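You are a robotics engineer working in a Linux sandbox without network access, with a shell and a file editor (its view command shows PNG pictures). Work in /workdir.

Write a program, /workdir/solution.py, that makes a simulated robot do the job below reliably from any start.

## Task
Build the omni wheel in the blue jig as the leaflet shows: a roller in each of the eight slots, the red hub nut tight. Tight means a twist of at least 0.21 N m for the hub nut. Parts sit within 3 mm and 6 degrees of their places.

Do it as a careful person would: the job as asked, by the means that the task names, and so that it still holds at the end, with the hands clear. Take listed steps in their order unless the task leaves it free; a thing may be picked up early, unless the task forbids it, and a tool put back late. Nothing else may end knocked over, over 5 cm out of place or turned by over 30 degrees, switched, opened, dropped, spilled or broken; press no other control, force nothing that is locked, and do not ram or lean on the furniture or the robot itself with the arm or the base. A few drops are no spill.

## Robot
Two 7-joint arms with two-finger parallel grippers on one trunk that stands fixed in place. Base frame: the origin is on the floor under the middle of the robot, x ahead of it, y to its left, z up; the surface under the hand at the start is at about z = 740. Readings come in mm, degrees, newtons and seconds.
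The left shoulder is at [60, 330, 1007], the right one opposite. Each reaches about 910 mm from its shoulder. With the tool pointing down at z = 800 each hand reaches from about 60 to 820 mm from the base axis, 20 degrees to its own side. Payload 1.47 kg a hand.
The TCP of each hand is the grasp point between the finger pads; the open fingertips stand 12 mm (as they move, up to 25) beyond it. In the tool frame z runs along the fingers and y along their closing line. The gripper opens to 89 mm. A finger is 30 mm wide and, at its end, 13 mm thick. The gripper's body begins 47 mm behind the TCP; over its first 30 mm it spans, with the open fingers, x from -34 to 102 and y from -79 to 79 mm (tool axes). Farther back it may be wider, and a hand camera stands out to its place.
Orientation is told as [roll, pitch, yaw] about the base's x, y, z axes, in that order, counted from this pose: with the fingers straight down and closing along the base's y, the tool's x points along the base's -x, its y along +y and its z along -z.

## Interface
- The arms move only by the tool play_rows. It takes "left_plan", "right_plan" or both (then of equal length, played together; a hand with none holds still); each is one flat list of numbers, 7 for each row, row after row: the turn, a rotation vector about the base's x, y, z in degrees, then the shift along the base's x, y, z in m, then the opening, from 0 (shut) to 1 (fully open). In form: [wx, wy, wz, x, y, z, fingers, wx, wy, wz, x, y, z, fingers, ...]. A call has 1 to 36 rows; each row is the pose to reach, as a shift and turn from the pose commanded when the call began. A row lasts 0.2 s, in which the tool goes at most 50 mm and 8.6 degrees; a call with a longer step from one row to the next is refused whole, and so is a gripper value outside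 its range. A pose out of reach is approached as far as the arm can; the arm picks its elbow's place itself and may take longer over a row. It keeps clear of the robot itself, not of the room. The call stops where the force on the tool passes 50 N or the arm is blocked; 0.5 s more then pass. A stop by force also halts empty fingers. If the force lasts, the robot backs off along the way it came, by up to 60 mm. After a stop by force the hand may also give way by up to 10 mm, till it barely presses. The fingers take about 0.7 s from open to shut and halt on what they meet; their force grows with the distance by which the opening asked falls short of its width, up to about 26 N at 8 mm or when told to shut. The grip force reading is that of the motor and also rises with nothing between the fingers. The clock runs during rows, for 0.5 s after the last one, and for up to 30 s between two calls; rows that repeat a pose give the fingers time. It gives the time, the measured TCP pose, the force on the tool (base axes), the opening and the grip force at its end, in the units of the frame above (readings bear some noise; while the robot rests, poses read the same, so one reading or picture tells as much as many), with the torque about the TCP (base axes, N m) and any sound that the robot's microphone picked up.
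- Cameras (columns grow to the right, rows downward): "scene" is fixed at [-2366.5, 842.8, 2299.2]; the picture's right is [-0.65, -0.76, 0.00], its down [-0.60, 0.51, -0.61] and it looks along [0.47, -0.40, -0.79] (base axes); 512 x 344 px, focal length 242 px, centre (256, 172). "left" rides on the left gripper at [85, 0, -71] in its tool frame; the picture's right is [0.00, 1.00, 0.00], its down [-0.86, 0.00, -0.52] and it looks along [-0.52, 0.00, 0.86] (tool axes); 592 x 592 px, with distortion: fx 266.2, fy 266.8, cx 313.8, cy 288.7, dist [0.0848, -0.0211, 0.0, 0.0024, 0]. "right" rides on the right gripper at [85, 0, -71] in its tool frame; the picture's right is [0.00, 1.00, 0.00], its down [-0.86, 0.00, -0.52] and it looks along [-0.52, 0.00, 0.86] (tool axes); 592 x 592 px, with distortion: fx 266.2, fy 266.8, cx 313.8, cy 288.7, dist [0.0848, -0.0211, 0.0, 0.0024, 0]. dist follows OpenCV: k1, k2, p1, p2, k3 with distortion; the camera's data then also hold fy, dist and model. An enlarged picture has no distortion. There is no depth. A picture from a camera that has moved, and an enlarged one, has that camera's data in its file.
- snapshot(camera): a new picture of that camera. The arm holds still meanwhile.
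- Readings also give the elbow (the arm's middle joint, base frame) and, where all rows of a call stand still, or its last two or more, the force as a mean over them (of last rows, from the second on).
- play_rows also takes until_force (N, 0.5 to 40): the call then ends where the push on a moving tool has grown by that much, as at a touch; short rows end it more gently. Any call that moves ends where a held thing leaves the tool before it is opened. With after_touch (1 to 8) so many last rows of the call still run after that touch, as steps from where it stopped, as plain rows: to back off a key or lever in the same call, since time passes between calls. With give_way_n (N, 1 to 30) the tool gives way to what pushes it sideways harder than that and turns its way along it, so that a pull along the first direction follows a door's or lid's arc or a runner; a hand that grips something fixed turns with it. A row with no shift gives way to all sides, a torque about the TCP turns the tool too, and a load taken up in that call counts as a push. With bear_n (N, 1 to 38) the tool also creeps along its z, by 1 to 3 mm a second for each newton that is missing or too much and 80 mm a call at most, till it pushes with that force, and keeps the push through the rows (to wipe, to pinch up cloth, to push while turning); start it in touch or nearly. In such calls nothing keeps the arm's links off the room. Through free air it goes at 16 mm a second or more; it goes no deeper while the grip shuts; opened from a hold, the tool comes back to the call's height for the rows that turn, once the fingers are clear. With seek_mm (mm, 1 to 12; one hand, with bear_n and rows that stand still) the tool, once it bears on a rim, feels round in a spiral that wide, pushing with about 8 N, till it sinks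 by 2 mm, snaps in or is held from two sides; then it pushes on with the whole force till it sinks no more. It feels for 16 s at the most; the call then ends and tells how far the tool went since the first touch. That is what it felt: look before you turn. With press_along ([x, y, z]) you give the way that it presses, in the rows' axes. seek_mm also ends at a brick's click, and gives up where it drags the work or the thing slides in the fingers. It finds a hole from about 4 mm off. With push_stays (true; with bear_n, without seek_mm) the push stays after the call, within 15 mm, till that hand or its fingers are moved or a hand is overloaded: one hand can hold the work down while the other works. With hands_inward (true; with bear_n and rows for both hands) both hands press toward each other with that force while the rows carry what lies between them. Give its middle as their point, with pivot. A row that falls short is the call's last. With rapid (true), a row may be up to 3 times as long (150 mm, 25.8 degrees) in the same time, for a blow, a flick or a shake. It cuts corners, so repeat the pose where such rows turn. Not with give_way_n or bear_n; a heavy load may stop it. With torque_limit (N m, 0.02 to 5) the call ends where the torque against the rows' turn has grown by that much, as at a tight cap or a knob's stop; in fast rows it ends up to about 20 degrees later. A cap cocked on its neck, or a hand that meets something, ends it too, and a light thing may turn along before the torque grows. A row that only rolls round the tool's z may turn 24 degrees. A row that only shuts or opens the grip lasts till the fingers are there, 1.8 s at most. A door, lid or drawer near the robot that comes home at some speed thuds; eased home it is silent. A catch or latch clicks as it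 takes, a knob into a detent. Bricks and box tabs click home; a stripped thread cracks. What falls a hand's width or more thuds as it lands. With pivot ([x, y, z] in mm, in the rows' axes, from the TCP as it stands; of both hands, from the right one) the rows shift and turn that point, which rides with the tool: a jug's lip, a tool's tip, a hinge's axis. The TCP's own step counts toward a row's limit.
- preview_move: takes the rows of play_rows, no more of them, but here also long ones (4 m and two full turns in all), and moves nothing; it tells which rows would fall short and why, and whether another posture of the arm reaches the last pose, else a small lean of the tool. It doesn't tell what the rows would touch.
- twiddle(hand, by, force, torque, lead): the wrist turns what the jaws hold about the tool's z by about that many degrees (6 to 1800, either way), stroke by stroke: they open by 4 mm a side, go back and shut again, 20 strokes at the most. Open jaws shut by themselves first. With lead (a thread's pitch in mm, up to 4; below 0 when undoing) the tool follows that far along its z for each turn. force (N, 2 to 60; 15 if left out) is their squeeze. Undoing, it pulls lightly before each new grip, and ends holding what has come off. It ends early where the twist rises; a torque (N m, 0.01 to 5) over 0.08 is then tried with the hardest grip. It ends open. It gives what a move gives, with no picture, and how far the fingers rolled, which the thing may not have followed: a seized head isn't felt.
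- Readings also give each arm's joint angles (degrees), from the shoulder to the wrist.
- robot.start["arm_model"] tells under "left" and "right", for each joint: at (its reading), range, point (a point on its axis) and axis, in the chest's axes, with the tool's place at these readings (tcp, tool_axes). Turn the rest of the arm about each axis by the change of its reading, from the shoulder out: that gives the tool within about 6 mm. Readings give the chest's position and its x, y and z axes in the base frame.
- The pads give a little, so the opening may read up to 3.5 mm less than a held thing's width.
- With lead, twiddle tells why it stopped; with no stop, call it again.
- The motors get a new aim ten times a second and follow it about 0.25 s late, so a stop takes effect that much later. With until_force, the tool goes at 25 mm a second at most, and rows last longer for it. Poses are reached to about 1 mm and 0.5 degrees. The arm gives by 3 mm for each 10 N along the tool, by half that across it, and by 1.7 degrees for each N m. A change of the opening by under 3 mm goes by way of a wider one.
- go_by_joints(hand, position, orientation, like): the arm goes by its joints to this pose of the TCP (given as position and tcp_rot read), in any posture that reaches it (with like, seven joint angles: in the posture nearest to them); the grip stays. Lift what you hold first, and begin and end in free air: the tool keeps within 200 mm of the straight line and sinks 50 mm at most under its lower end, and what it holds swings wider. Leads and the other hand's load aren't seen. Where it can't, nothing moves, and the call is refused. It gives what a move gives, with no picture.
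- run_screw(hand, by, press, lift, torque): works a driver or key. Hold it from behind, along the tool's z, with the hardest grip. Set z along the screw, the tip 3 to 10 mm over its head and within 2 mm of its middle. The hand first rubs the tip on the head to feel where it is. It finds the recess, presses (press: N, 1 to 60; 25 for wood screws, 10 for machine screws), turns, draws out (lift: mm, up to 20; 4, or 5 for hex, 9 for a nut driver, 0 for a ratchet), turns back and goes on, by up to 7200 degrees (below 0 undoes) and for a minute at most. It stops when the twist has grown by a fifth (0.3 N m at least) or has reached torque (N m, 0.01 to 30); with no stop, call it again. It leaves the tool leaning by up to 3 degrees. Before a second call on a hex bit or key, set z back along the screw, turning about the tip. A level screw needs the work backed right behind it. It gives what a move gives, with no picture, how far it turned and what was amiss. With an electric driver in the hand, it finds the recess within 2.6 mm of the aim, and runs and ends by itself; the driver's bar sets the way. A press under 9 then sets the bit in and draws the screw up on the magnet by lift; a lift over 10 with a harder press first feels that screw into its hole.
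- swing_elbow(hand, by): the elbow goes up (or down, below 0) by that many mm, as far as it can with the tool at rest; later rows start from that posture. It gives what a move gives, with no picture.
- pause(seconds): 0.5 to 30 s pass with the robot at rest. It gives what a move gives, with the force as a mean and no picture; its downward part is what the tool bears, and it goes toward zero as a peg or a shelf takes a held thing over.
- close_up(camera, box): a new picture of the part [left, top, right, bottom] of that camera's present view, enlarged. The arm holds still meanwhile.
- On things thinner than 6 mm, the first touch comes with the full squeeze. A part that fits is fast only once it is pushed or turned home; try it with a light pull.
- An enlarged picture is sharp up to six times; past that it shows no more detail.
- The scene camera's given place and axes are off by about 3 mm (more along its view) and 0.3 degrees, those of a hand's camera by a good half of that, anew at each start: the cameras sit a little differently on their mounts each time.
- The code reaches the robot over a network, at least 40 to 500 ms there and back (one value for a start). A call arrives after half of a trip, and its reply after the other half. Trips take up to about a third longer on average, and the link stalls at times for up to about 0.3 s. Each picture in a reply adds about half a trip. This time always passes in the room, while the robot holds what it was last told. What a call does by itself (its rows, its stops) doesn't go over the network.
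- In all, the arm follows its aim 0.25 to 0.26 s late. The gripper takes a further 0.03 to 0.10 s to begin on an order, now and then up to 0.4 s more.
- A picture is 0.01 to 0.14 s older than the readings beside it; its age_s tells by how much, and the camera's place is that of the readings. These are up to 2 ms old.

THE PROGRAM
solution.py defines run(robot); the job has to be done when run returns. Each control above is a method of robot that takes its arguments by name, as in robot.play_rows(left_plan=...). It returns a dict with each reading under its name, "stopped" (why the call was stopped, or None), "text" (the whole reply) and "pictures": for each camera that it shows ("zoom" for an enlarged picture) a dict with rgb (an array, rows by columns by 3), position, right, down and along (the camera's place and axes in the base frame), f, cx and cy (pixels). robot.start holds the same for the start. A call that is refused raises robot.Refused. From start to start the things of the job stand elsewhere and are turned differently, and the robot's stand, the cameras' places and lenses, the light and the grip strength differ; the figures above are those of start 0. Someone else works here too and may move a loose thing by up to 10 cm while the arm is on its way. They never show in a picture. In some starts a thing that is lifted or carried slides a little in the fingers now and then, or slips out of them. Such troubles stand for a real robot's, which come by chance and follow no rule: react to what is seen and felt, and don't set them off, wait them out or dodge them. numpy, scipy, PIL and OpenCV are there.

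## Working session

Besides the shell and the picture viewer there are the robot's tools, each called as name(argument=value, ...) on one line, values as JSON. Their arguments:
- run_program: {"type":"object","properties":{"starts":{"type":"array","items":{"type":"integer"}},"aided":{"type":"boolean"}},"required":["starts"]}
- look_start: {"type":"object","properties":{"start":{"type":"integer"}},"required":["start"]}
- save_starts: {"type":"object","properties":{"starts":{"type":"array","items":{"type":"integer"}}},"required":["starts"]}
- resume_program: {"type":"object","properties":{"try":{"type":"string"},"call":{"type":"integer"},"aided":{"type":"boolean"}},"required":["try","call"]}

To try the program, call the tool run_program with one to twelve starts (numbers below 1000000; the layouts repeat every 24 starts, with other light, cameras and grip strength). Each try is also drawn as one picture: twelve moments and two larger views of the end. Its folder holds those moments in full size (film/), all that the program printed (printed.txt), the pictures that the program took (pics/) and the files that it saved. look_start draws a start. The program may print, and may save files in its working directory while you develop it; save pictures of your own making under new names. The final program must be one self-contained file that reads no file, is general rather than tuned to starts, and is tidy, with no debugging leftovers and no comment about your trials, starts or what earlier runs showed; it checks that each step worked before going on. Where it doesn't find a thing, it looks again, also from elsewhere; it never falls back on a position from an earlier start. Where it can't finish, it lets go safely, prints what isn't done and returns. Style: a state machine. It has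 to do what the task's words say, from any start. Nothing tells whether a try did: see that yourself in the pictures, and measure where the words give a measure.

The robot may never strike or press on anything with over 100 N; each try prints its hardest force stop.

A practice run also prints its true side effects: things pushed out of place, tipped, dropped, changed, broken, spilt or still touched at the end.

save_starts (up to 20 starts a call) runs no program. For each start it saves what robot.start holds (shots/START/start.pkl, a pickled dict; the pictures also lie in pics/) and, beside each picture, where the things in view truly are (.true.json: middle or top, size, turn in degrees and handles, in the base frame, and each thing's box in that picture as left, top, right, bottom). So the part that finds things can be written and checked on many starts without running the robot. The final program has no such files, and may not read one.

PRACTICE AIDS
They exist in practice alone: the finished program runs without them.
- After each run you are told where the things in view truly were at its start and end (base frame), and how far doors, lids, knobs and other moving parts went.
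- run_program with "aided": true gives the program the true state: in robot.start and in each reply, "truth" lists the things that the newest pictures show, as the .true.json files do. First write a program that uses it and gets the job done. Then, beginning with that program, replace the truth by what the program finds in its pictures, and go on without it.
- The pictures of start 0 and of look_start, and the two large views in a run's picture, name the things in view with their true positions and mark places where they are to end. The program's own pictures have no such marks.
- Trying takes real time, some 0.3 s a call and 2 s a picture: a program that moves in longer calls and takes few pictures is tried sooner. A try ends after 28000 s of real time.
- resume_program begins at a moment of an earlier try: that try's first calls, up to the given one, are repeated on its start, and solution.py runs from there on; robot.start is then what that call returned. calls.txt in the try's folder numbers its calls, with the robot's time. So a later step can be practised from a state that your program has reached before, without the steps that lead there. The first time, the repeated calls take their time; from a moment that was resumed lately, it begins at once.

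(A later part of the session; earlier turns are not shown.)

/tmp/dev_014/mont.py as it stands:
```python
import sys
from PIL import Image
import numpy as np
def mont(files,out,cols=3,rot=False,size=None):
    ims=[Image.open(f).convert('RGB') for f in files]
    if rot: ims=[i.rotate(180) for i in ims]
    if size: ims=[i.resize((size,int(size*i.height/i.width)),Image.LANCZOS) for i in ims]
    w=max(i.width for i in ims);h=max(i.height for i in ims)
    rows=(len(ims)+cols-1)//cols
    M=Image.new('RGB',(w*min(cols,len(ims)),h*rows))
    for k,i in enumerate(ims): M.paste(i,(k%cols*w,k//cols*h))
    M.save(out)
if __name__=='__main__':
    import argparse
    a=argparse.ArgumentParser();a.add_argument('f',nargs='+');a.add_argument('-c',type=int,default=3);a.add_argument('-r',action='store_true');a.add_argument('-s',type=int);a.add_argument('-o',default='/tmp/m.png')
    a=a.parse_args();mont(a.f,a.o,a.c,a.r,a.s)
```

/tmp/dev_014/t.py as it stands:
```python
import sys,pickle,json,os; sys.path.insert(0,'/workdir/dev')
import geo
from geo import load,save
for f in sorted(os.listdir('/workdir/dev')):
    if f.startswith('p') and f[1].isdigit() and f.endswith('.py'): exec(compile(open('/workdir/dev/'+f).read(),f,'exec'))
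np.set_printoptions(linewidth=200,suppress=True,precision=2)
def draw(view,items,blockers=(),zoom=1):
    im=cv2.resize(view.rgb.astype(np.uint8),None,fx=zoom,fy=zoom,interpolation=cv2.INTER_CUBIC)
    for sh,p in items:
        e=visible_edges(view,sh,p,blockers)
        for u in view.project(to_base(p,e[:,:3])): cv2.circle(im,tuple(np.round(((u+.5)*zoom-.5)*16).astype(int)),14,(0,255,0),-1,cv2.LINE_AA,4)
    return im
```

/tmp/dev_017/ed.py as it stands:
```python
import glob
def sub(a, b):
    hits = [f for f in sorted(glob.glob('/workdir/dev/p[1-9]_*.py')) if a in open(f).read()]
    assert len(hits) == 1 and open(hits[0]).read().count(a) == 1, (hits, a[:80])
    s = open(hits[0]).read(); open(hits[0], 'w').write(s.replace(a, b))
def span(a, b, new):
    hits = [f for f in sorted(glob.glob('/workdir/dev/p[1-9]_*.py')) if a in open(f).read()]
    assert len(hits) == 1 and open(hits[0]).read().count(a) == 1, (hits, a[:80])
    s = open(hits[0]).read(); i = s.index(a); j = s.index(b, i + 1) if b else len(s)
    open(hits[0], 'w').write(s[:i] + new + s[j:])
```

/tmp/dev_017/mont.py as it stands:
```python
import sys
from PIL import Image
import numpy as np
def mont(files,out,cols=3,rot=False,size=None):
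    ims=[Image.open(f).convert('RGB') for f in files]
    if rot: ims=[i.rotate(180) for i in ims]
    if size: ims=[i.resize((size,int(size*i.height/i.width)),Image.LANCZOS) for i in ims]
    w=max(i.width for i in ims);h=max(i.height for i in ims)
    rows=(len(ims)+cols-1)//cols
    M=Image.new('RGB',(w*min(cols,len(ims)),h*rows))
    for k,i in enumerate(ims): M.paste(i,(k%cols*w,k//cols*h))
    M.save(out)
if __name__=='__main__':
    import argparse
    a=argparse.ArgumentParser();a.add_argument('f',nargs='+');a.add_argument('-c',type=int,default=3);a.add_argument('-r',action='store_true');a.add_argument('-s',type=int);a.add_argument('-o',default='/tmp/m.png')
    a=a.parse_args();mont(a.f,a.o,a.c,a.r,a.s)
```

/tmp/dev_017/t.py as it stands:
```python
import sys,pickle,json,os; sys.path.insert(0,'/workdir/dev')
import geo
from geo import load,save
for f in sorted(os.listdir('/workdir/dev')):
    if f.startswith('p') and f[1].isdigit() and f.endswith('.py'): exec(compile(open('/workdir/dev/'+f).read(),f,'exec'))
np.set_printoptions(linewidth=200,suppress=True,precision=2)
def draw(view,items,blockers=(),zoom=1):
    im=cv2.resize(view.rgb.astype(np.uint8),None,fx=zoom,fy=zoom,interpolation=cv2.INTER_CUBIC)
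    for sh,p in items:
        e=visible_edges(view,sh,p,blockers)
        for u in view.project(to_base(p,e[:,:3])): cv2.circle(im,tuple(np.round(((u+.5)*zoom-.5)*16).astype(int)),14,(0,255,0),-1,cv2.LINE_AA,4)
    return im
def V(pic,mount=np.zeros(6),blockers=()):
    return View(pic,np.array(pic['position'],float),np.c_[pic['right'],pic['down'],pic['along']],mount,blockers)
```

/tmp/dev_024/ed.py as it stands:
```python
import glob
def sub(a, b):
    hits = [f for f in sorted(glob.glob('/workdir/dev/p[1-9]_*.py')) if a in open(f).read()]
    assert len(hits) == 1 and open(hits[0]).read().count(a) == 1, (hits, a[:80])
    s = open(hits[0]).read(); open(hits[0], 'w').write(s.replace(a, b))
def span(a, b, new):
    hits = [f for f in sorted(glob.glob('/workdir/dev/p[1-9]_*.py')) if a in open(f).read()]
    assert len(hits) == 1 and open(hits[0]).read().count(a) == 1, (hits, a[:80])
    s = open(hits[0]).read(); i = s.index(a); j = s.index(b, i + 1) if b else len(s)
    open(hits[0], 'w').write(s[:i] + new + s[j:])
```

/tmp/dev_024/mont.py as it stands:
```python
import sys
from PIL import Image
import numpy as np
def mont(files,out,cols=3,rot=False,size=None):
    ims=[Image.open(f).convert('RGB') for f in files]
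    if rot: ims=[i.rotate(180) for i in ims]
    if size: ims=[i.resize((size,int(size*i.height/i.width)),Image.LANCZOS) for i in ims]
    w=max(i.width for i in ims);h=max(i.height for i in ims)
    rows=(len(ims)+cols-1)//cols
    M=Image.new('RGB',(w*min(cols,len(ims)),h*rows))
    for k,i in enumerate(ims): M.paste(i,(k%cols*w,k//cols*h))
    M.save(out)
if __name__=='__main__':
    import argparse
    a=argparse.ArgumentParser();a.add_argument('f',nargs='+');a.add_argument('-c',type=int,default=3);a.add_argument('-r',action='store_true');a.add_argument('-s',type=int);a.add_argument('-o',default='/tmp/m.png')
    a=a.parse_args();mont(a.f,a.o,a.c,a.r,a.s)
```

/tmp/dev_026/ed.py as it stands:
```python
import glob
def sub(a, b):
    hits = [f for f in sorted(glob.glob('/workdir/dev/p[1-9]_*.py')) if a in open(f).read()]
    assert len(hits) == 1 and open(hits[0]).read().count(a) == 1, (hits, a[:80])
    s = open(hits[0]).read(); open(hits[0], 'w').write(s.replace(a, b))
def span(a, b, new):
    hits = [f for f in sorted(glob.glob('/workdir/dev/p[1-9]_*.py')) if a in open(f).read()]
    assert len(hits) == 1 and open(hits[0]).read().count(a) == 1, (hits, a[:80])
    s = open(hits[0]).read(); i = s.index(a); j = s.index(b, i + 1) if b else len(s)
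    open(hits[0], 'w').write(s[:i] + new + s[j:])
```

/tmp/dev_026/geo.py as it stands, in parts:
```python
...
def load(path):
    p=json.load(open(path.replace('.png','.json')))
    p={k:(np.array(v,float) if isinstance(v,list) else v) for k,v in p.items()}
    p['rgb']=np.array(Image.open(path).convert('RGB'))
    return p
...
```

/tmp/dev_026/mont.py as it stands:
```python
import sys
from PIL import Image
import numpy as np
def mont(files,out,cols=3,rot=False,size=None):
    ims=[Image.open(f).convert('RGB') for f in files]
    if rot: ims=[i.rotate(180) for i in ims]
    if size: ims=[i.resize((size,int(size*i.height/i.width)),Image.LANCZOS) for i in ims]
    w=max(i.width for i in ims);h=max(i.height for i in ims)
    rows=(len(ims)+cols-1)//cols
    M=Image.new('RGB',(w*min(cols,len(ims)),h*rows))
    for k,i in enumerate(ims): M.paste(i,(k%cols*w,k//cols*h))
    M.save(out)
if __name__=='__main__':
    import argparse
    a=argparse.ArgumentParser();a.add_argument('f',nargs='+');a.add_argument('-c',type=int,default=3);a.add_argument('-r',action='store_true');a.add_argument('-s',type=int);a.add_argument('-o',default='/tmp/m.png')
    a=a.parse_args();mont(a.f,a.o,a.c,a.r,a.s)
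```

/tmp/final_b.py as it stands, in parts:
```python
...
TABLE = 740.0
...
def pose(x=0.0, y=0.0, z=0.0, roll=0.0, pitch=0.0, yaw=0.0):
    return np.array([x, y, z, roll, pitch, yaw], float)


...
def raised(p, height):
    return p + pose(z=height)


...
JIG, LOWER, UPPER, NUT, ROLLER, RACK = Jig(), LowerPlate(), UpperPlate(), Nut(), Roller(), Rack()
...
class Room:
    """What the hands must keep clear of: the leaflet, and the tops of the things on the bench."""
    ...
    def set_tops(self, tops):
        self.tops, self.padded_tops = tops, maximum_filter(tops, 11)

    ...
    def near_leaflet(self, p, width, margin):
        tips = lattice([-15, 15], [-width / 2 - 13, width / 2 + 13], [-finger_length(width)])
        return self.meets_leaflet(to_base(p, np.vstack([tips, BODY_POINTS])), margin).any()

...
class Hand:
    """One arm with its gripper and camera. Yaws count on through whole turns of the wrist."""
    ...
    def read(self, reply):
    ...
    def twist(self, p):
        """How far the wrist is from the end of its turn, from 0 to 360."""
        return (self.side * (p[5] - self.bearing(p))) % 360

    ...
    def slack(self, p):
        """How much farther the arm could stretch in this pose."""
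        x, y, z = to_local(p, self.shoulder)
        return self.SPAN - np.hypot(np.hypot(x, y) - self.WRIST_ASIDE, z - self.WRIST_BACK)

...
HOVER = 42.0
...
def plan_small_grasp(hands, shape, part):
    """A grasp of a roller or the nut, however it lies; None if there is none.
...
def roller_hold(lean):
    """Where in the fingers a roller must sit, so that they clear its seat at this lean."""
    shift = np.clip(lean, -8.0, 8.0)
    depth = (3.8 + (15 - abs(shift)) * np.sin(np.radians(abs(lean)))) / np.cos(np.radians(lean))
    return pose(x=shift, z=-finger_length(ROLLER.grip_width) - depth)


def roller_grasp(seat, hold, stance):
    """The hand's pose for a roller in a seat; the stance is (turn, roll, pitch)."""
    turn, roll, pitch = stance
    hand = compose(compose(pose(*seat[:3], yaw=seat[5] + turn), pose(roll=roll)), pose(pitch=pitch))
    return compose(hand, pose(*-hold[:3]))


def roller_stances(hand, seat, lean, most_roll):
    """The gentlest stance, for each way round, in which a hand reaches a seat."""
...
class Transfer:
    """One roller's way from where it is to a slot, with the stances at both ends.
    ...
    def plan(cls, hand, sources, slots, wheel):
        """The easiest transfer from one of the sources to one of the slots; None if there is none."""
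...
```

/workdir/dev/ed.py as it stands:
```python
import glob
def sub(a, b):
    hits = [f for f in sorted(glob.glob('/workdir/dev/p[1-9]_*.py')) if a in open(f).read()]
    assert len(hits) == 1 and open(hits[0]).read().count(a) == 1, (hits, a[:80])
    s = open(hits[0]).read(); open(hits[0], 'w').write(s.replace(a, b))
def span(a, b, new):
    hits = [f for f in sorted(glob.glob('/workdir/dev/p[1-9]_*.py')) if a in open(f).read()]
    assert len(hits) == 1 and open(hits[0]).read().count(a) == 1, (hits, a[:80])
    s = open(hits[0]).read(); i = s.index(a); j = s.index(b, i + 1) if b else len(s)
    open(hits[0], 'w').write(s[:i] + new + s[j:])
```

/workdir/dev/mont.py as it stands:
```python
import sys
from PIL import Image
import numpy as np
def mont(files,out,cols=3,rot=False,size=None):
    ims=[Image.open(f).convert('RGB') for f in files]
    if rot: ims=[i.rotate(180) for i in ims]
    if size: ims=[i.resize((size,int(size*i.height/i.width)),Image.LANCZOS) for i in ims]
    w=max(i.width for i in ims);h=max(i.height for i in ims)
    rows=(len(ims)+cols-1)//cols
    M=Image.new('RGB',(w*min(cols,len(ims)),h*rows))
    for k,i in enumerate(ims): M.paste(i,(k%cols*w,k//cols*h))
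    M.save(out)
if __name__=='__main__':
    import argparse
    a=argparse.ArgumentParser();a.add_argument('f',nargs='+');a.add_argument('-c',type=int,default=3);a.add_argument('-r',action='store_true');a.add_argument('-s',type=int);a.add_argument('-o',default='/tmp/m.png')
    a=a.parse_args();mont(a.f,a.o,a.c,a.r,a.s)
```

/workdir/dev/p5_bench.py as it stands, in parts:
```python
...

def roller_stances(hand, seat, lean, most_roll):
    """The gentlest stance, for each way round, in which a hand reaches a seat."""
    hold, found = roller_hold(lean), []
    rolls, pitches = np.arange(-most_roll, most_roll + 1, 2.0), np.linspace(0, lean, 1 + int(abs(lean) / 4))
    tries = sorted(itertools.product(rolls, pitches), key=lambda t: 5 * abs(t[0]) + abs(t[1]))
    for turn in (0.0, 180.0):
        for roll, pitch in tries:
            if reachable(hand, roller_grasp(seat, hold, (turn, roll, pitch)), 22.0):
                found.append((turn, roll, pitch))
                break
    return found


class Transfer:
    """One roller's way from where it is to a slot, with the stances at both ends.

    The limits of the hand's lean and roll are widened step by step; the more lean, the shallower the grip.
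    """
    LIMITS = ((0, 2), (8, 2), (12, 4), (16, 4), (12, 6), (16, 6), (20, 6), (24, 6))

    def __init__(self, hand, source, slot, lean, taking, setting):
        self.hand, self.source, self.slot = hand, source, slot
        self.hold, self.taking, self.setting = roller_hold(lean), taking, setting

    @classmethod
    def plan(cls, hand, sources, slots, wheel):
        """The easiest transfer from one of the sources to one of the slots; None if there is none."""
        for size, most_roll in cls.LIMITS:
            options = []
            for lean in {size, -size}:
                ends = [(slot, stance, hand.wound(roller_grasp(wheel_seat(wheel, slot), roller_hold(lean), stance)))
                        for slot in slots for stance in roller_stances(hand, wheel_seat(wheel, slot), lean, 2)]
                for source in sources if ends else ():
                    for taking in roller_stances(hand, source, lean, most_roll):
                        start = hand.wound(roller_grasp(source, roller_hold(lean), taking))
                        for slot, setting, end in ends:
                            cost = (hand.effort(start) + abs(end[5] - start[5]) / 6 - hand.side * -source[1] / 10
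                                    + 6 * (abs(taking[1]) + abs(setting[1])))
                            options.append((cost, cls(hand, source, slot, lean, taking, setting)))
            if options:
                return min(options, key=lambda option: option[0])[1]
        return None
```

View /tmp/m1.png

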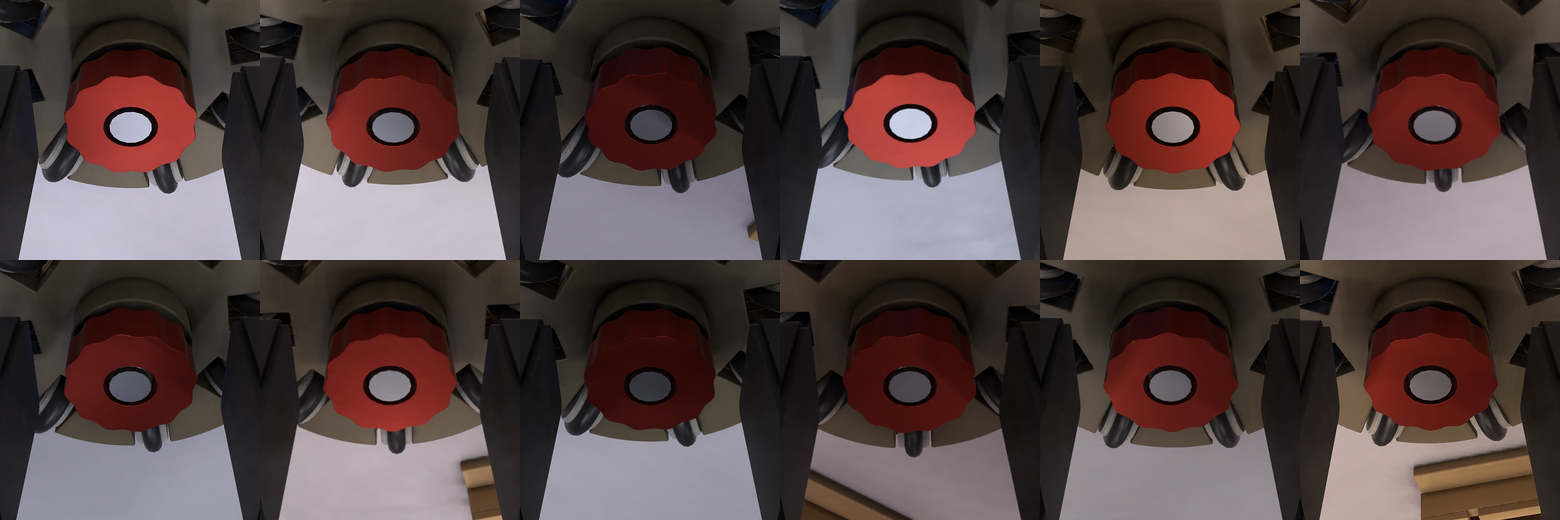

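```bash
cd /workdir; grep -h "^leaflet" runs/*_start{12,36,60}/log.txt; cat runs/024_start36/printed.txt | cut -c1-150; grep -h "^transfer" runs/024_start36/log.txt | tail -2 | cut -c1-260;  grep -h "^transfer" runs/031_start60/log.txt | tail -1 | cut -c1-260; grep -A12 "^transfer right \[ 770" runs/031_start60/log.txt | cut -c1-200; ls shots | head -30 | tr '\n' ' '; python dev/mont.py runs/035_start84/pics/{179_right,226_right,230_zoom}.png -c 3 -s 520
```

```text
leaflet [822.39 -92.   740.     0.     0.    -1.  ]
leaflet [825.07 -84.   740.     0.     0.    -2.  ]
leaflet [825.07 -84.   740.     0.     0.    -2.  ]
leaflet [825.03 -85.   740.     0.     0.    -2.  ]
leaflet [825.03 -85.   740.     0.     0.    -2.  ]
leaflet [825.03 -85.   740.     0.     0.    -2.  ]
leaflet [825.75 -86.   740.     0.     0.    -1.5 ]
leaflet [823.8 -84.  740.    0.    0.   -1.5]
leaflet [825.07 -84.   740.     0.     0.    -2.  ]
leaflet [825.14 -82.   740.     0.     0.    -2.  ]
leaflet [824.96 -87.   740.     0.     0.    -2.  ]
leaflet [823.31 -77.   740.     0.     0.    -2.  ]
leaflet [824.46 -88.   740.     0.     0.    -1.  ]
leaflet [825.77 -85.   740.     0.     0.    -1.5 ]
leaflet [824.45 -89.   740.     0.     0.    -1.  ]
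leaflet [825.85 -82.   740.     0.     0.    -1.5 ]
leaflet [825.83 -83.   740.     0.     0.    -1.5 ]
leaflet [825.75 -86.   740.     0.     0.    -1.5 ]
leaflet [824.38 -93.   740.     0.     0.    -1.  ]
leaflet [825.03 -85.   740.     0.     0.    -2.  ]
leaflet [825.75 -86.   740.     0.     0.    -1.5 ]
leaflet [825.8 -84.  740.    0.    0.   -1.5]
leaflet [825.77 -85.   740.     0.     0.    -1.5 ]
leaflet [825.75 -86.   740.     0.     0.    -1.5 ]
leaflet [825.52 -71.   740.     0.     0.    -2.  ]
leaflet [825.75 -86.   740.     0.     0.    -1.5 ]
leaflet [822.46 -88.   740.     0.     0.    -1.  ]
leaflet [827.96 -78.   740.     0.     0.    -1.5 ]
leaflet [823.96 -78.   740.     0.     0.    -1.5 ]
TAKE_ROLLER: the fingers did not close on the roller
RECOVER: the right arm did not get through: stopped in row 3 (right hand): the held thing left the tool; the commanded pose is now the measured one
The wheel is built and its nut is tight.
transfer right [ 769.19 -190.55  761.      0.     -0.   -105.17] 1 [  8.     0.   -32.43   0.     0.     0.  ] (0.0, np.float64(6.0), np.float64(12.0)) (180.0, np.float64(0.0), np.float64(8.0))
transfer right [ 771.34 -191.66  761.      0.     -0.   -104.73] 1 [  8.     0.   -32.43   0.     0.     0.  ] (0.0, np.float64(6.0), np.float64(8.0)) (180.0, np.float64(0.0), np.float64(12.0))
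transfer right [ 770.34 -194.94  761.      0.     -0.   -105.16] 0 [  8.     0.   -31.75   0.     0.     0.  ] (0.0, np.float64(6.0), np.float64(20.0)) (180.0, np.float64(0.0), np.float64(8.0))
transfer right [ 770.34 -194.94  761.      0.     -0.   -105.16] 0 [  8.     0.   -31.75   0.     0.     0.  ] (0.0, np.float64(6.0), np.float64(20.0)) (180.0, np.float64(0.0), np.float64(8.0))
  #143 270.6 r [ 766.2 -197.3  835.4    6.4   19.9 -103. ] err [-0.8 -0.7 -1.3 -0.1 -0.2  0.1] F [-0.3  0.  -0.1] T [-0.06, 0.0, 0.0] w 19.2 J [-1, 49, 12, 72, 9, 47]  
   dark 0.89 0.93
roller [ 770.34 -194.94  761.      0.     -0.   -105.16] [ 768.83 -191.45  760.95    0.56   -0.   -105.73] 0.93
  #145 272.6 r [ 764.7 -193.7  807.3    6.4   19.9 -103.6] err [-1.1  0.   0.6  0.  -0.2  0.2] F [-0.1  0.1 -0.1] T [0.01, -0.01, -0.02] w 19.2 J [-1, 51, 12, 73, 9, 43]  
  #146 274.2 r [ 764.7 -193.7  793.3    6.4   19.9 -103.6] err [ 0.4  0.5  0.4 -0.1  0.1 -0.1] F [0.  0.3 0. ] T [0.0, -0.03, 0.0] w 19.2 J [-1, 52, 12, 73, 9, 42] {'until_force': 5.0} 
  #147 275.5 r [ 764.8 -193.5  793.5    6.3   19.9 -103.6] err [ 0.3  0.3  0.2 -0.   0.1 -0.1] F [-0.5  0.4  0.2] T [0.0, 0.03, -0.01] w 9.9 J [-1, 52, 12, 73, 9, 42]  
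  #148 277.3 r [ 764.9 -193.4  811.5    6.3   20.  -103.6] err [ 0.2  0.7 -1.  -0.   0.  -0.1] F [-0.7  0.3 -0.2] T [0.05, -0.03, -0.01] w 9.9 J [-1, 51, 12, 73, 9, 43]  
STATE SET_ROLLER 148
  #149 281.5 r [ 725.8    0.7  842.6    0.     8.  -179. ] err [ 0.5  0.2  0.4  0.   0.2 -0.1] F [ 0.  -1.2 -0.3] T [-0.03, -0.02, -0.01] w 9.9 J [31, 64, -11, 41, 6, 68]  
load roller [  8.77  -0.   -31.82   0.    -0.     0.  ] -> [  8.77  -0.54 -32.13  -3.58   0.     1.54] 0.77
wheel right [679.68  -0.41 762.92  -0.    -0.     1.12] 0.78
  #151 283.6 r [ 725.9   -0.   835.     0.     8.  -178.9] err [ 0.5  0.3  0.4 -0.1 -0.3 -0.2] F [ 0.7 -0.3 -0.2] T [-0.01, 0.0, 0.02] w 9.9 J [31, 65, -10, 40, 7, 68]  
0 1 10 11 12 13 14 15 16 17 18 19 2 20 21 22 23 3 4 5 6 7 8 9 
```

View /tmp/m.png

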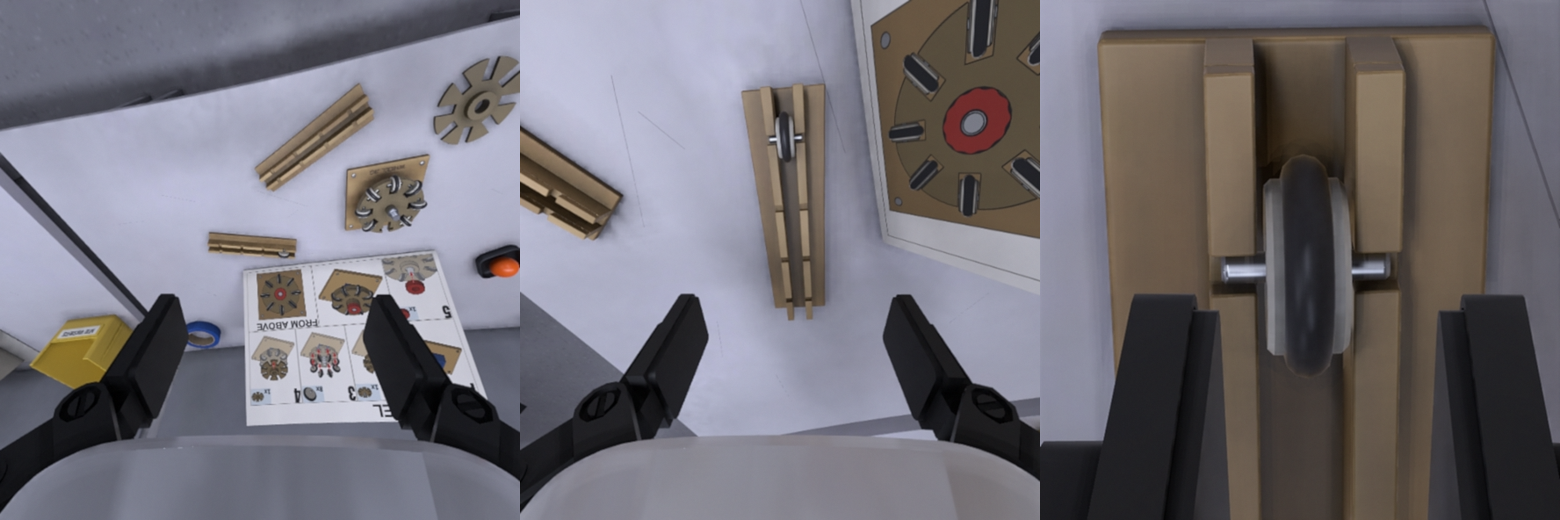

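```bash
cd /workdir; cat > /tmp/e.py <<'EOF'
exec(open('/workdir/dev/t.py').read())
class R: pass
r=R(); r.start=pickle.load(open('/workdir/shots/12/start.pkl','rb'))
room=Room(); room.set_tops(np.full(room.tops.shape,TABLE))
h=Hand(r,'right',room); hl=Hand(r,'left',room); print(h.shoulder)
print('shoulders',np.ptp([np.add(s['arm_model']['right']['point'][0],s['chest position']) for s in [pickle.load(open(f'/workdir/shots/{k}/start.pkl','rb')) for k in range(24)]],axis=0))
room.leaflet=pose(825,-85,TABLE,yaw=-1.5)
src=pose(770,-193,761,yaw=-105)
def clearance(p):
    return min(next((m for m in np.arange(-10,40,1.) if room.near_leaflet(raised(p,hh),22.,m)),40) for hh in (0,HOVER))
for turn in (0,180):
  for lean in (0,12,24,-12,-24):
    print('turn',turn,'pitch',lean,[ (roll,int(min(h.slack(raised(p,hh)) for hh in (0,HOVER))),int(clearance(p))) for roll in (-10,-8,-6,-4,0,4,6,8,10,12) for p in [roller_grasp(src,roller_hold(lean),(turn,roll,lean))]], int(h.twist(roller_grasp(src,roller_hold(lean),(turn,0,lean)))))
w=pose(680,0,762.7)
for dl in (-6,-3,0,3):
    room.leaflet=pose(825+dl,-85,TABLE,yaw=-1.5); row=[]
    for dx in (-4,-2,0,2,4,6,8):
        s=src+pose(x=dx); t=Transfer.plan(h,[s],[0],w); g=None if t else plan_small_grasp([hl,h],ROLLER,s)
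        row.append('T' if t else 'g' if g else '-')
    print(dl,row)
EOF
python /tmp/e.py
```

```text
[  59.7 -329.9 1007. ]
shoulders [0.5 0.4 0.3]
turn 0 pitch 0 [(-10, -47, -10), (-8, -38, -10), (-6, -29, -10), (-4, -20, -8), (0, -2, -1), (4, 15, 5), (6, 23, 9), (8, 32, 13), (10, 40, 16), (12, 48, 20)] 115
turn 0 pitch 12 [(-10, -26, -10), (-8, -17, -10), (-6, -8, -9), (-4, 0, -5), (0, 18, 1), (4, 35, 9), (6, 44, 12), (8, 52, 16), (10, 61, 20), (12, 69, 23)] 116
turn 0 pitch 24 [(-10, -3, -10), (-8, 4, -8), (-6, 13, -5), (-4, 21, -2), (0, 38, 5), (4, 55, 12), (6, 63, 16), (8, 71, 20), (10, 79, 23), (12, 87, 27)] 115
turn 0 pitch -12 [(-10, -70, -10), (-8, -61, -10), (-6, -52, -10), (-4, -43, -10), (0, -26, -3), (4, -9, 4), (6, 0, 7), (8, 7, 11), (10, 16, 15), (12, 24, 18)] 115
turn 0 pitch -24 [(-10, -97, -10), (-8, -89, -10), (-6, -80, -10), (-4, -72, -10), (0, -56, -8), (4, -40, -1), (6, -32, 3), (8, -24, 6), (10, -16, 10), (12, -8, 13)] 116
turn 180 pitch 0 [(-10, 40, 16), (-8, 32, 13), (-6, 23, 9), (-4, 15, 5), (0, -2, -1), (4, -20, -8), (6, -29, -10), (8, -38, -10), (10, -47, -10), (12, -56, -10)] 295
turn 180 pitch 12 [(-10, 16, 15), (-8, 7, 11), (-6, 0, 7), (-4, -9, 4), (0, -26, -3), (4, -43, -10), (6, -52, -10), (8, -61, -10), (10, -70, -10), (12, -79, -10)] 295
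turn 180 pitch 24 [(-10, -16, 10), (-8, -24, 6), (-6, -32, 3), (-4, -40, -1), (0, -56, -8), (4, -72, -10), (6, -80, -10), (8, -89, -10), (10, -97, -10), (12, -105, -10)] 296
turn 180 pitch -12 [(-10, 61, 20), (-8, 52, 16), (-6, 44, 12), (-4, 35, 9), (0, 18, 1), (4, 0, -5), (6, -8, -9), (8, -17, -10), (10, -26, -10), (12, -35, -10)] 296
turn 180 pitch -24 [(-10, 79, 23), (-8, 71, 20), (-6, 63, 16), (-4, 55, 12), (0, 38, 5), (4, 21, -2), (6, 13, -5), (8, 4, -8), (10, -3, -10), (12, -12, -10)] 295
-6 ['T', 'g', 'g', 'g', 'g', 'g', 'g']
-3 ['T', 'T', 'T', 'g', 'g', 'g', 'g']
0 ['T', 'T', 'T', 'T', 'g', 'g', 'g']
3 ['T', 'T', 'T', 'T', 'T', 'T', 'g']
```

```bash
cd /workdir; python - <<'EOF'
import sys
sys.path.insert(0,'dev')
from ed import *
sub("def roller_stances(hand, seat, lean, most_roll):","def roller_stances(hand, seat, lean, most_roll, margin=Room.MARGIN):")
sub("(turn, roll, pitch)), 22.0):","(turn, roll, pitch)), 22.0, margin):")
sub('''the more lean, the shallower the grip.
    """
    LIMITS = ((0, 2), (8, 2), (12, 4), (16, 4), (12, 6), (16, 6), (20, 6), (24, 6))
''','''the more lean, the shallower the grip.
    As a last resort the hand takes the roller with less of a margin from the leaflet.
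    """
    LIMITS = [(*limits, Room.MARGIN) for limits in ((0, 2), (8, 2), (12, 4), (16, 4), (12, 6), (16, 6), (20, 6))]
    LIMITS += [(24, 6, Room.MARGIN), (20, 6, 8.0), (24, 6, 6.0), (24, 6, 3.0)]
''')
sub("for size, most_roll in cls.LIMITS:","for size, most_roll, margin in cls.LIMITS:")
sub("roller_stances(hand, source, lean, most_roll):","roller_stances(hand, source, lean, most_roll, margin):")
import pickle
L=pickle.load(open('dev/layouts.pkl','rb')); print(type(L)); print(L[12] if not isinstance(L,dict) else L[list(L)[12]])
EOF
python /tmp/e.py | tail -4
```

```text
<class 'dict'>
[{'name': 'lower spoke plate', 'centre': [583.0, 310.0, 766.0], 'size': [99.0, 99.0, 52.0], 'yaw': 20.0, 'tilt': 0, 'foot_top_z': [740.0, 792.0]}, {'name': 'upper spoke plate', 'centre': [562.0, 106.0, 748.0], 'size': [99.0, 99.0, 16.0], 'yaw': -92.0, 'tilt': 0, 'foot_top_z': [740.0, 756.0]}, {'name': 'wheel roller', 'centre': [541.0, -61.0, 761.0], 'size': [21.0, 28.0, 28.0], 'yaw': 27.0, 'tilt': 11, 'foot_top_z': [745.0, 777.0]}, {'name': 'wheel roller', 'centre': [561.0, -101.0, 761.0], 'size': [21.0, 28.0, 28.0], 'yaw': 27.0, 'tilt': 11, 'foot_top_z': [745.0, 777.0], 'box': [606, 317, 632, 330]}, {'name': 'wheel roller', 'centre': [580.0, -140.0, 761.0], 'size': [21.0, 28.0, 28.0], 'yaw': 27.0, 'tilt': 11, 'foot_top_z': [745.0, 777.0], 'box': [574, 326, 599, 339]}, {'name': 'wheel roller', 'centre': [600.0, -179.0, 761.0], 'size': [21.0, 28.0, 28.0], 'yaw': 27.0, 'tilt': 11, 'foot_top_z': [745.0, 777.0], 'box': [544, 335, 566, 347]}, {'name': 'wheel roller', 'centre': [770.0, -193.0, 761.0], 'size': [21.0, 28.0, 28.0], 'yaw': -15.0, 'tilt': 11, 'foot_top_z': [745.0, 777.0], 'box': [502, 399, 518, 409]}, {'name': 'wheel roller', 'centre': [758.0, -235.0, 761.0], 'size': [21.0, 28.0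, 28.0], 'yaw': -15.0, 'tilt': 11, 'foot_top_z': [745.0, 777.0], 'box': [489, 395, 498, 405]}, {'name': 'wheel roller', 'centre': [747.0, -277.0, 761.0], 'size': [21.0, 28.0, 28.0], 'yaw': -15.0, 'tilt': 11, 'foot_top_z': [745.0, 777.0]}, {'name': 'wheel roller', 'centre': [735.0, -320.0, 761.0], 'size': [21.0, 28.0, 28.0], 'yaw': -15.0, 'tilt': 11, 'foot_top_z': [745.0, 777.0]}]
-6 ['T', 'T', 'T', 'T', 'T', 'T', 'g']
-3 ['T', 'T', 'T', 'T', 'T', 'T', 'T']
0 ['T', 'T', 'T', 'T', 'T', 'T', 'T']
3 ['T', 'T', 'T', 'T', 'T', 'T', 'T']
```

```bash
cd /workdir; md5sum solution.py /tmp/final_b.py; cat dev/final.sh; wc -l solution.py dev/p*.py; ls runs | tail -5
```

```text
d0e62b7144a7986d5c25611fa75a2a04  solution.py
d0e62b7144a7986d5c25611fa75a2a04  /tmp/final_b.py
#!/bin/bash
cd /workdir; cat dev/p[1-6]*.py | grep -v '# DBG' > solution.py
python - <<'PY'
import ast, re, collections, builtins, symtable
src = open('/workdir/solution.py').read()
tree = ast.parse(src)
print('lines', src.count('\n'), 'longest', max(map(len, src.split('\n'))))
print('leftovers', re.findall(r'\b(?:dbg|keep\(|stash|trace\(|Counting|CALLS|pickle|open\()', src))
words = collections.Counter(re.findall(r'[A-Za-z_]\w*', src))
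defined = set()
for n in ast.walk(tree):
    if isinstance(n, (ast.FunctionDef, ast.ClassDef)): defined.add(n.name)
    if isinstance(n, ast.Name) and isinstance(n.ctx, ast.Store): defined.add(n.id)
    if isinstance(n, ast.Attribute) and isinstance(n.ctx, ast.Store): defined.add(n.attr)
    if isinstance(n, ast.alias): defined.add(n.asname or n.name)
print('named once', sorted(d for d in defined if words[d] < 2))
# locals that are stored but never read
for f in ast.walk(tree):
    if isinstance(f, ast.FunctionDef):
        st = {n.id for n in ast.walk(f) if isinstance(n, ast.Name) and isinstance(n.ctx, ast.Store)} | {a.arg for a in f.args.args}
        ld = {n.id for n in ast.walk(f) if isinstance(n, ast.Name) and isinstance(n.ctx, ast.Load)}
        un = st - ld - {'_', 'self', 'cls'}
        if un: print('unused in', f.name, un)
top = symtable.symtable(src, 's', 'exec')
known = {s.get_name() for s in top.get_symbols() if s.is_assigned() or s.is_imported() or s.is_namespace()} | set(dir(builtins))
def walk(t):
    for s in t.get_symbols():
        if s.is_global() and s.get_name() not in known: print('undefined', s.get_name(), 'in', t.get_name())
    for c in t.get_children(): walk(c)
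walk(top)
print('triple blank', len(re.findall(r'\n\n\n\n', src)))
PY
  2105 solution.py
   396 dev/p1_geometry.py
   230 dev/p2_vision.py
   172 dev/p3_find.py
   373 dev/p4_hand.py
   407 dev/p5_bench.py
   564 dev/p6_job.py
  4247 total
035_start91
035_start92
035_start93
035_start94
035_start95
```

```bash
cd /workdir; bash dev/final.sh; diff /tmp/final_b.py solution.py; md5sum solution.py; cp solution.py /tmp/final_c.py
```

```text
lines 2107 longest 119
leftovers []
named once ['calibrate', 'check_nut', 'inspect', 'leave', 'loosen', 'recover', 'set_lower', 'set_roller', 'set_upper', 'start_nut', 'survey', 'take_lower', 'take_nut', 'take_roller', 'take_upper', 'tidy', 'tighten']
unused in edges {'eye'}
unused in contains {'points'}
unused in edges {'eye'}
unused in edges {'eye'}
unused in edges {'eye'}
unused in edges {'eye'}
triple blank 0
1525c1525
< def roller_stances(hand, seat, lean, most_roll):
---
> def roller_stances(hand, seat, lean, most_roll, margin=Room.MARGIN):
1532c1532
<             if reachable(hand, roller_grasp(seat, hold, (turn, roll, pitch)), 22.0):
---
>             if reachable(hand, roller_grasp(seat, hold, (turn, roll, pitch)), 22.0, margin):
1541a1542
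>     As a last resort the hand takes the roller with less of a margin from the leaflet.
1543c1544,1545
<     LIMITS = ((0, 2), (8, 2), (12, 4), (16, 4), (12, 6), (16, 6), (20, 6), (24, 6))
---
>     LIMITS = [(*limits, Room.MARGIN) for limits in ((0, 2), (8, 2), (12, 4), (16, 4), (12, 6), (16, 6), (20, 6))]
>     LIMITS += [(24, 6, Room.MARGIN), (20, 6, 8.0), (24, 6, 6.0), (24, 6, 3.0)]
1552c1554
<         for size, most_roll in cls.LIMITS:
---
>         for size, most_roll, margin in cls.LIMITS:
1558c1560
<                     for taking in roller_stances(hand, source, lean, most_roll):
---
>                     for taking in roller_stances(hand, source, lean, most_roll, margin):
c2bf85d3d57ad09f2f84a1fe3105fa01  solution.py
```

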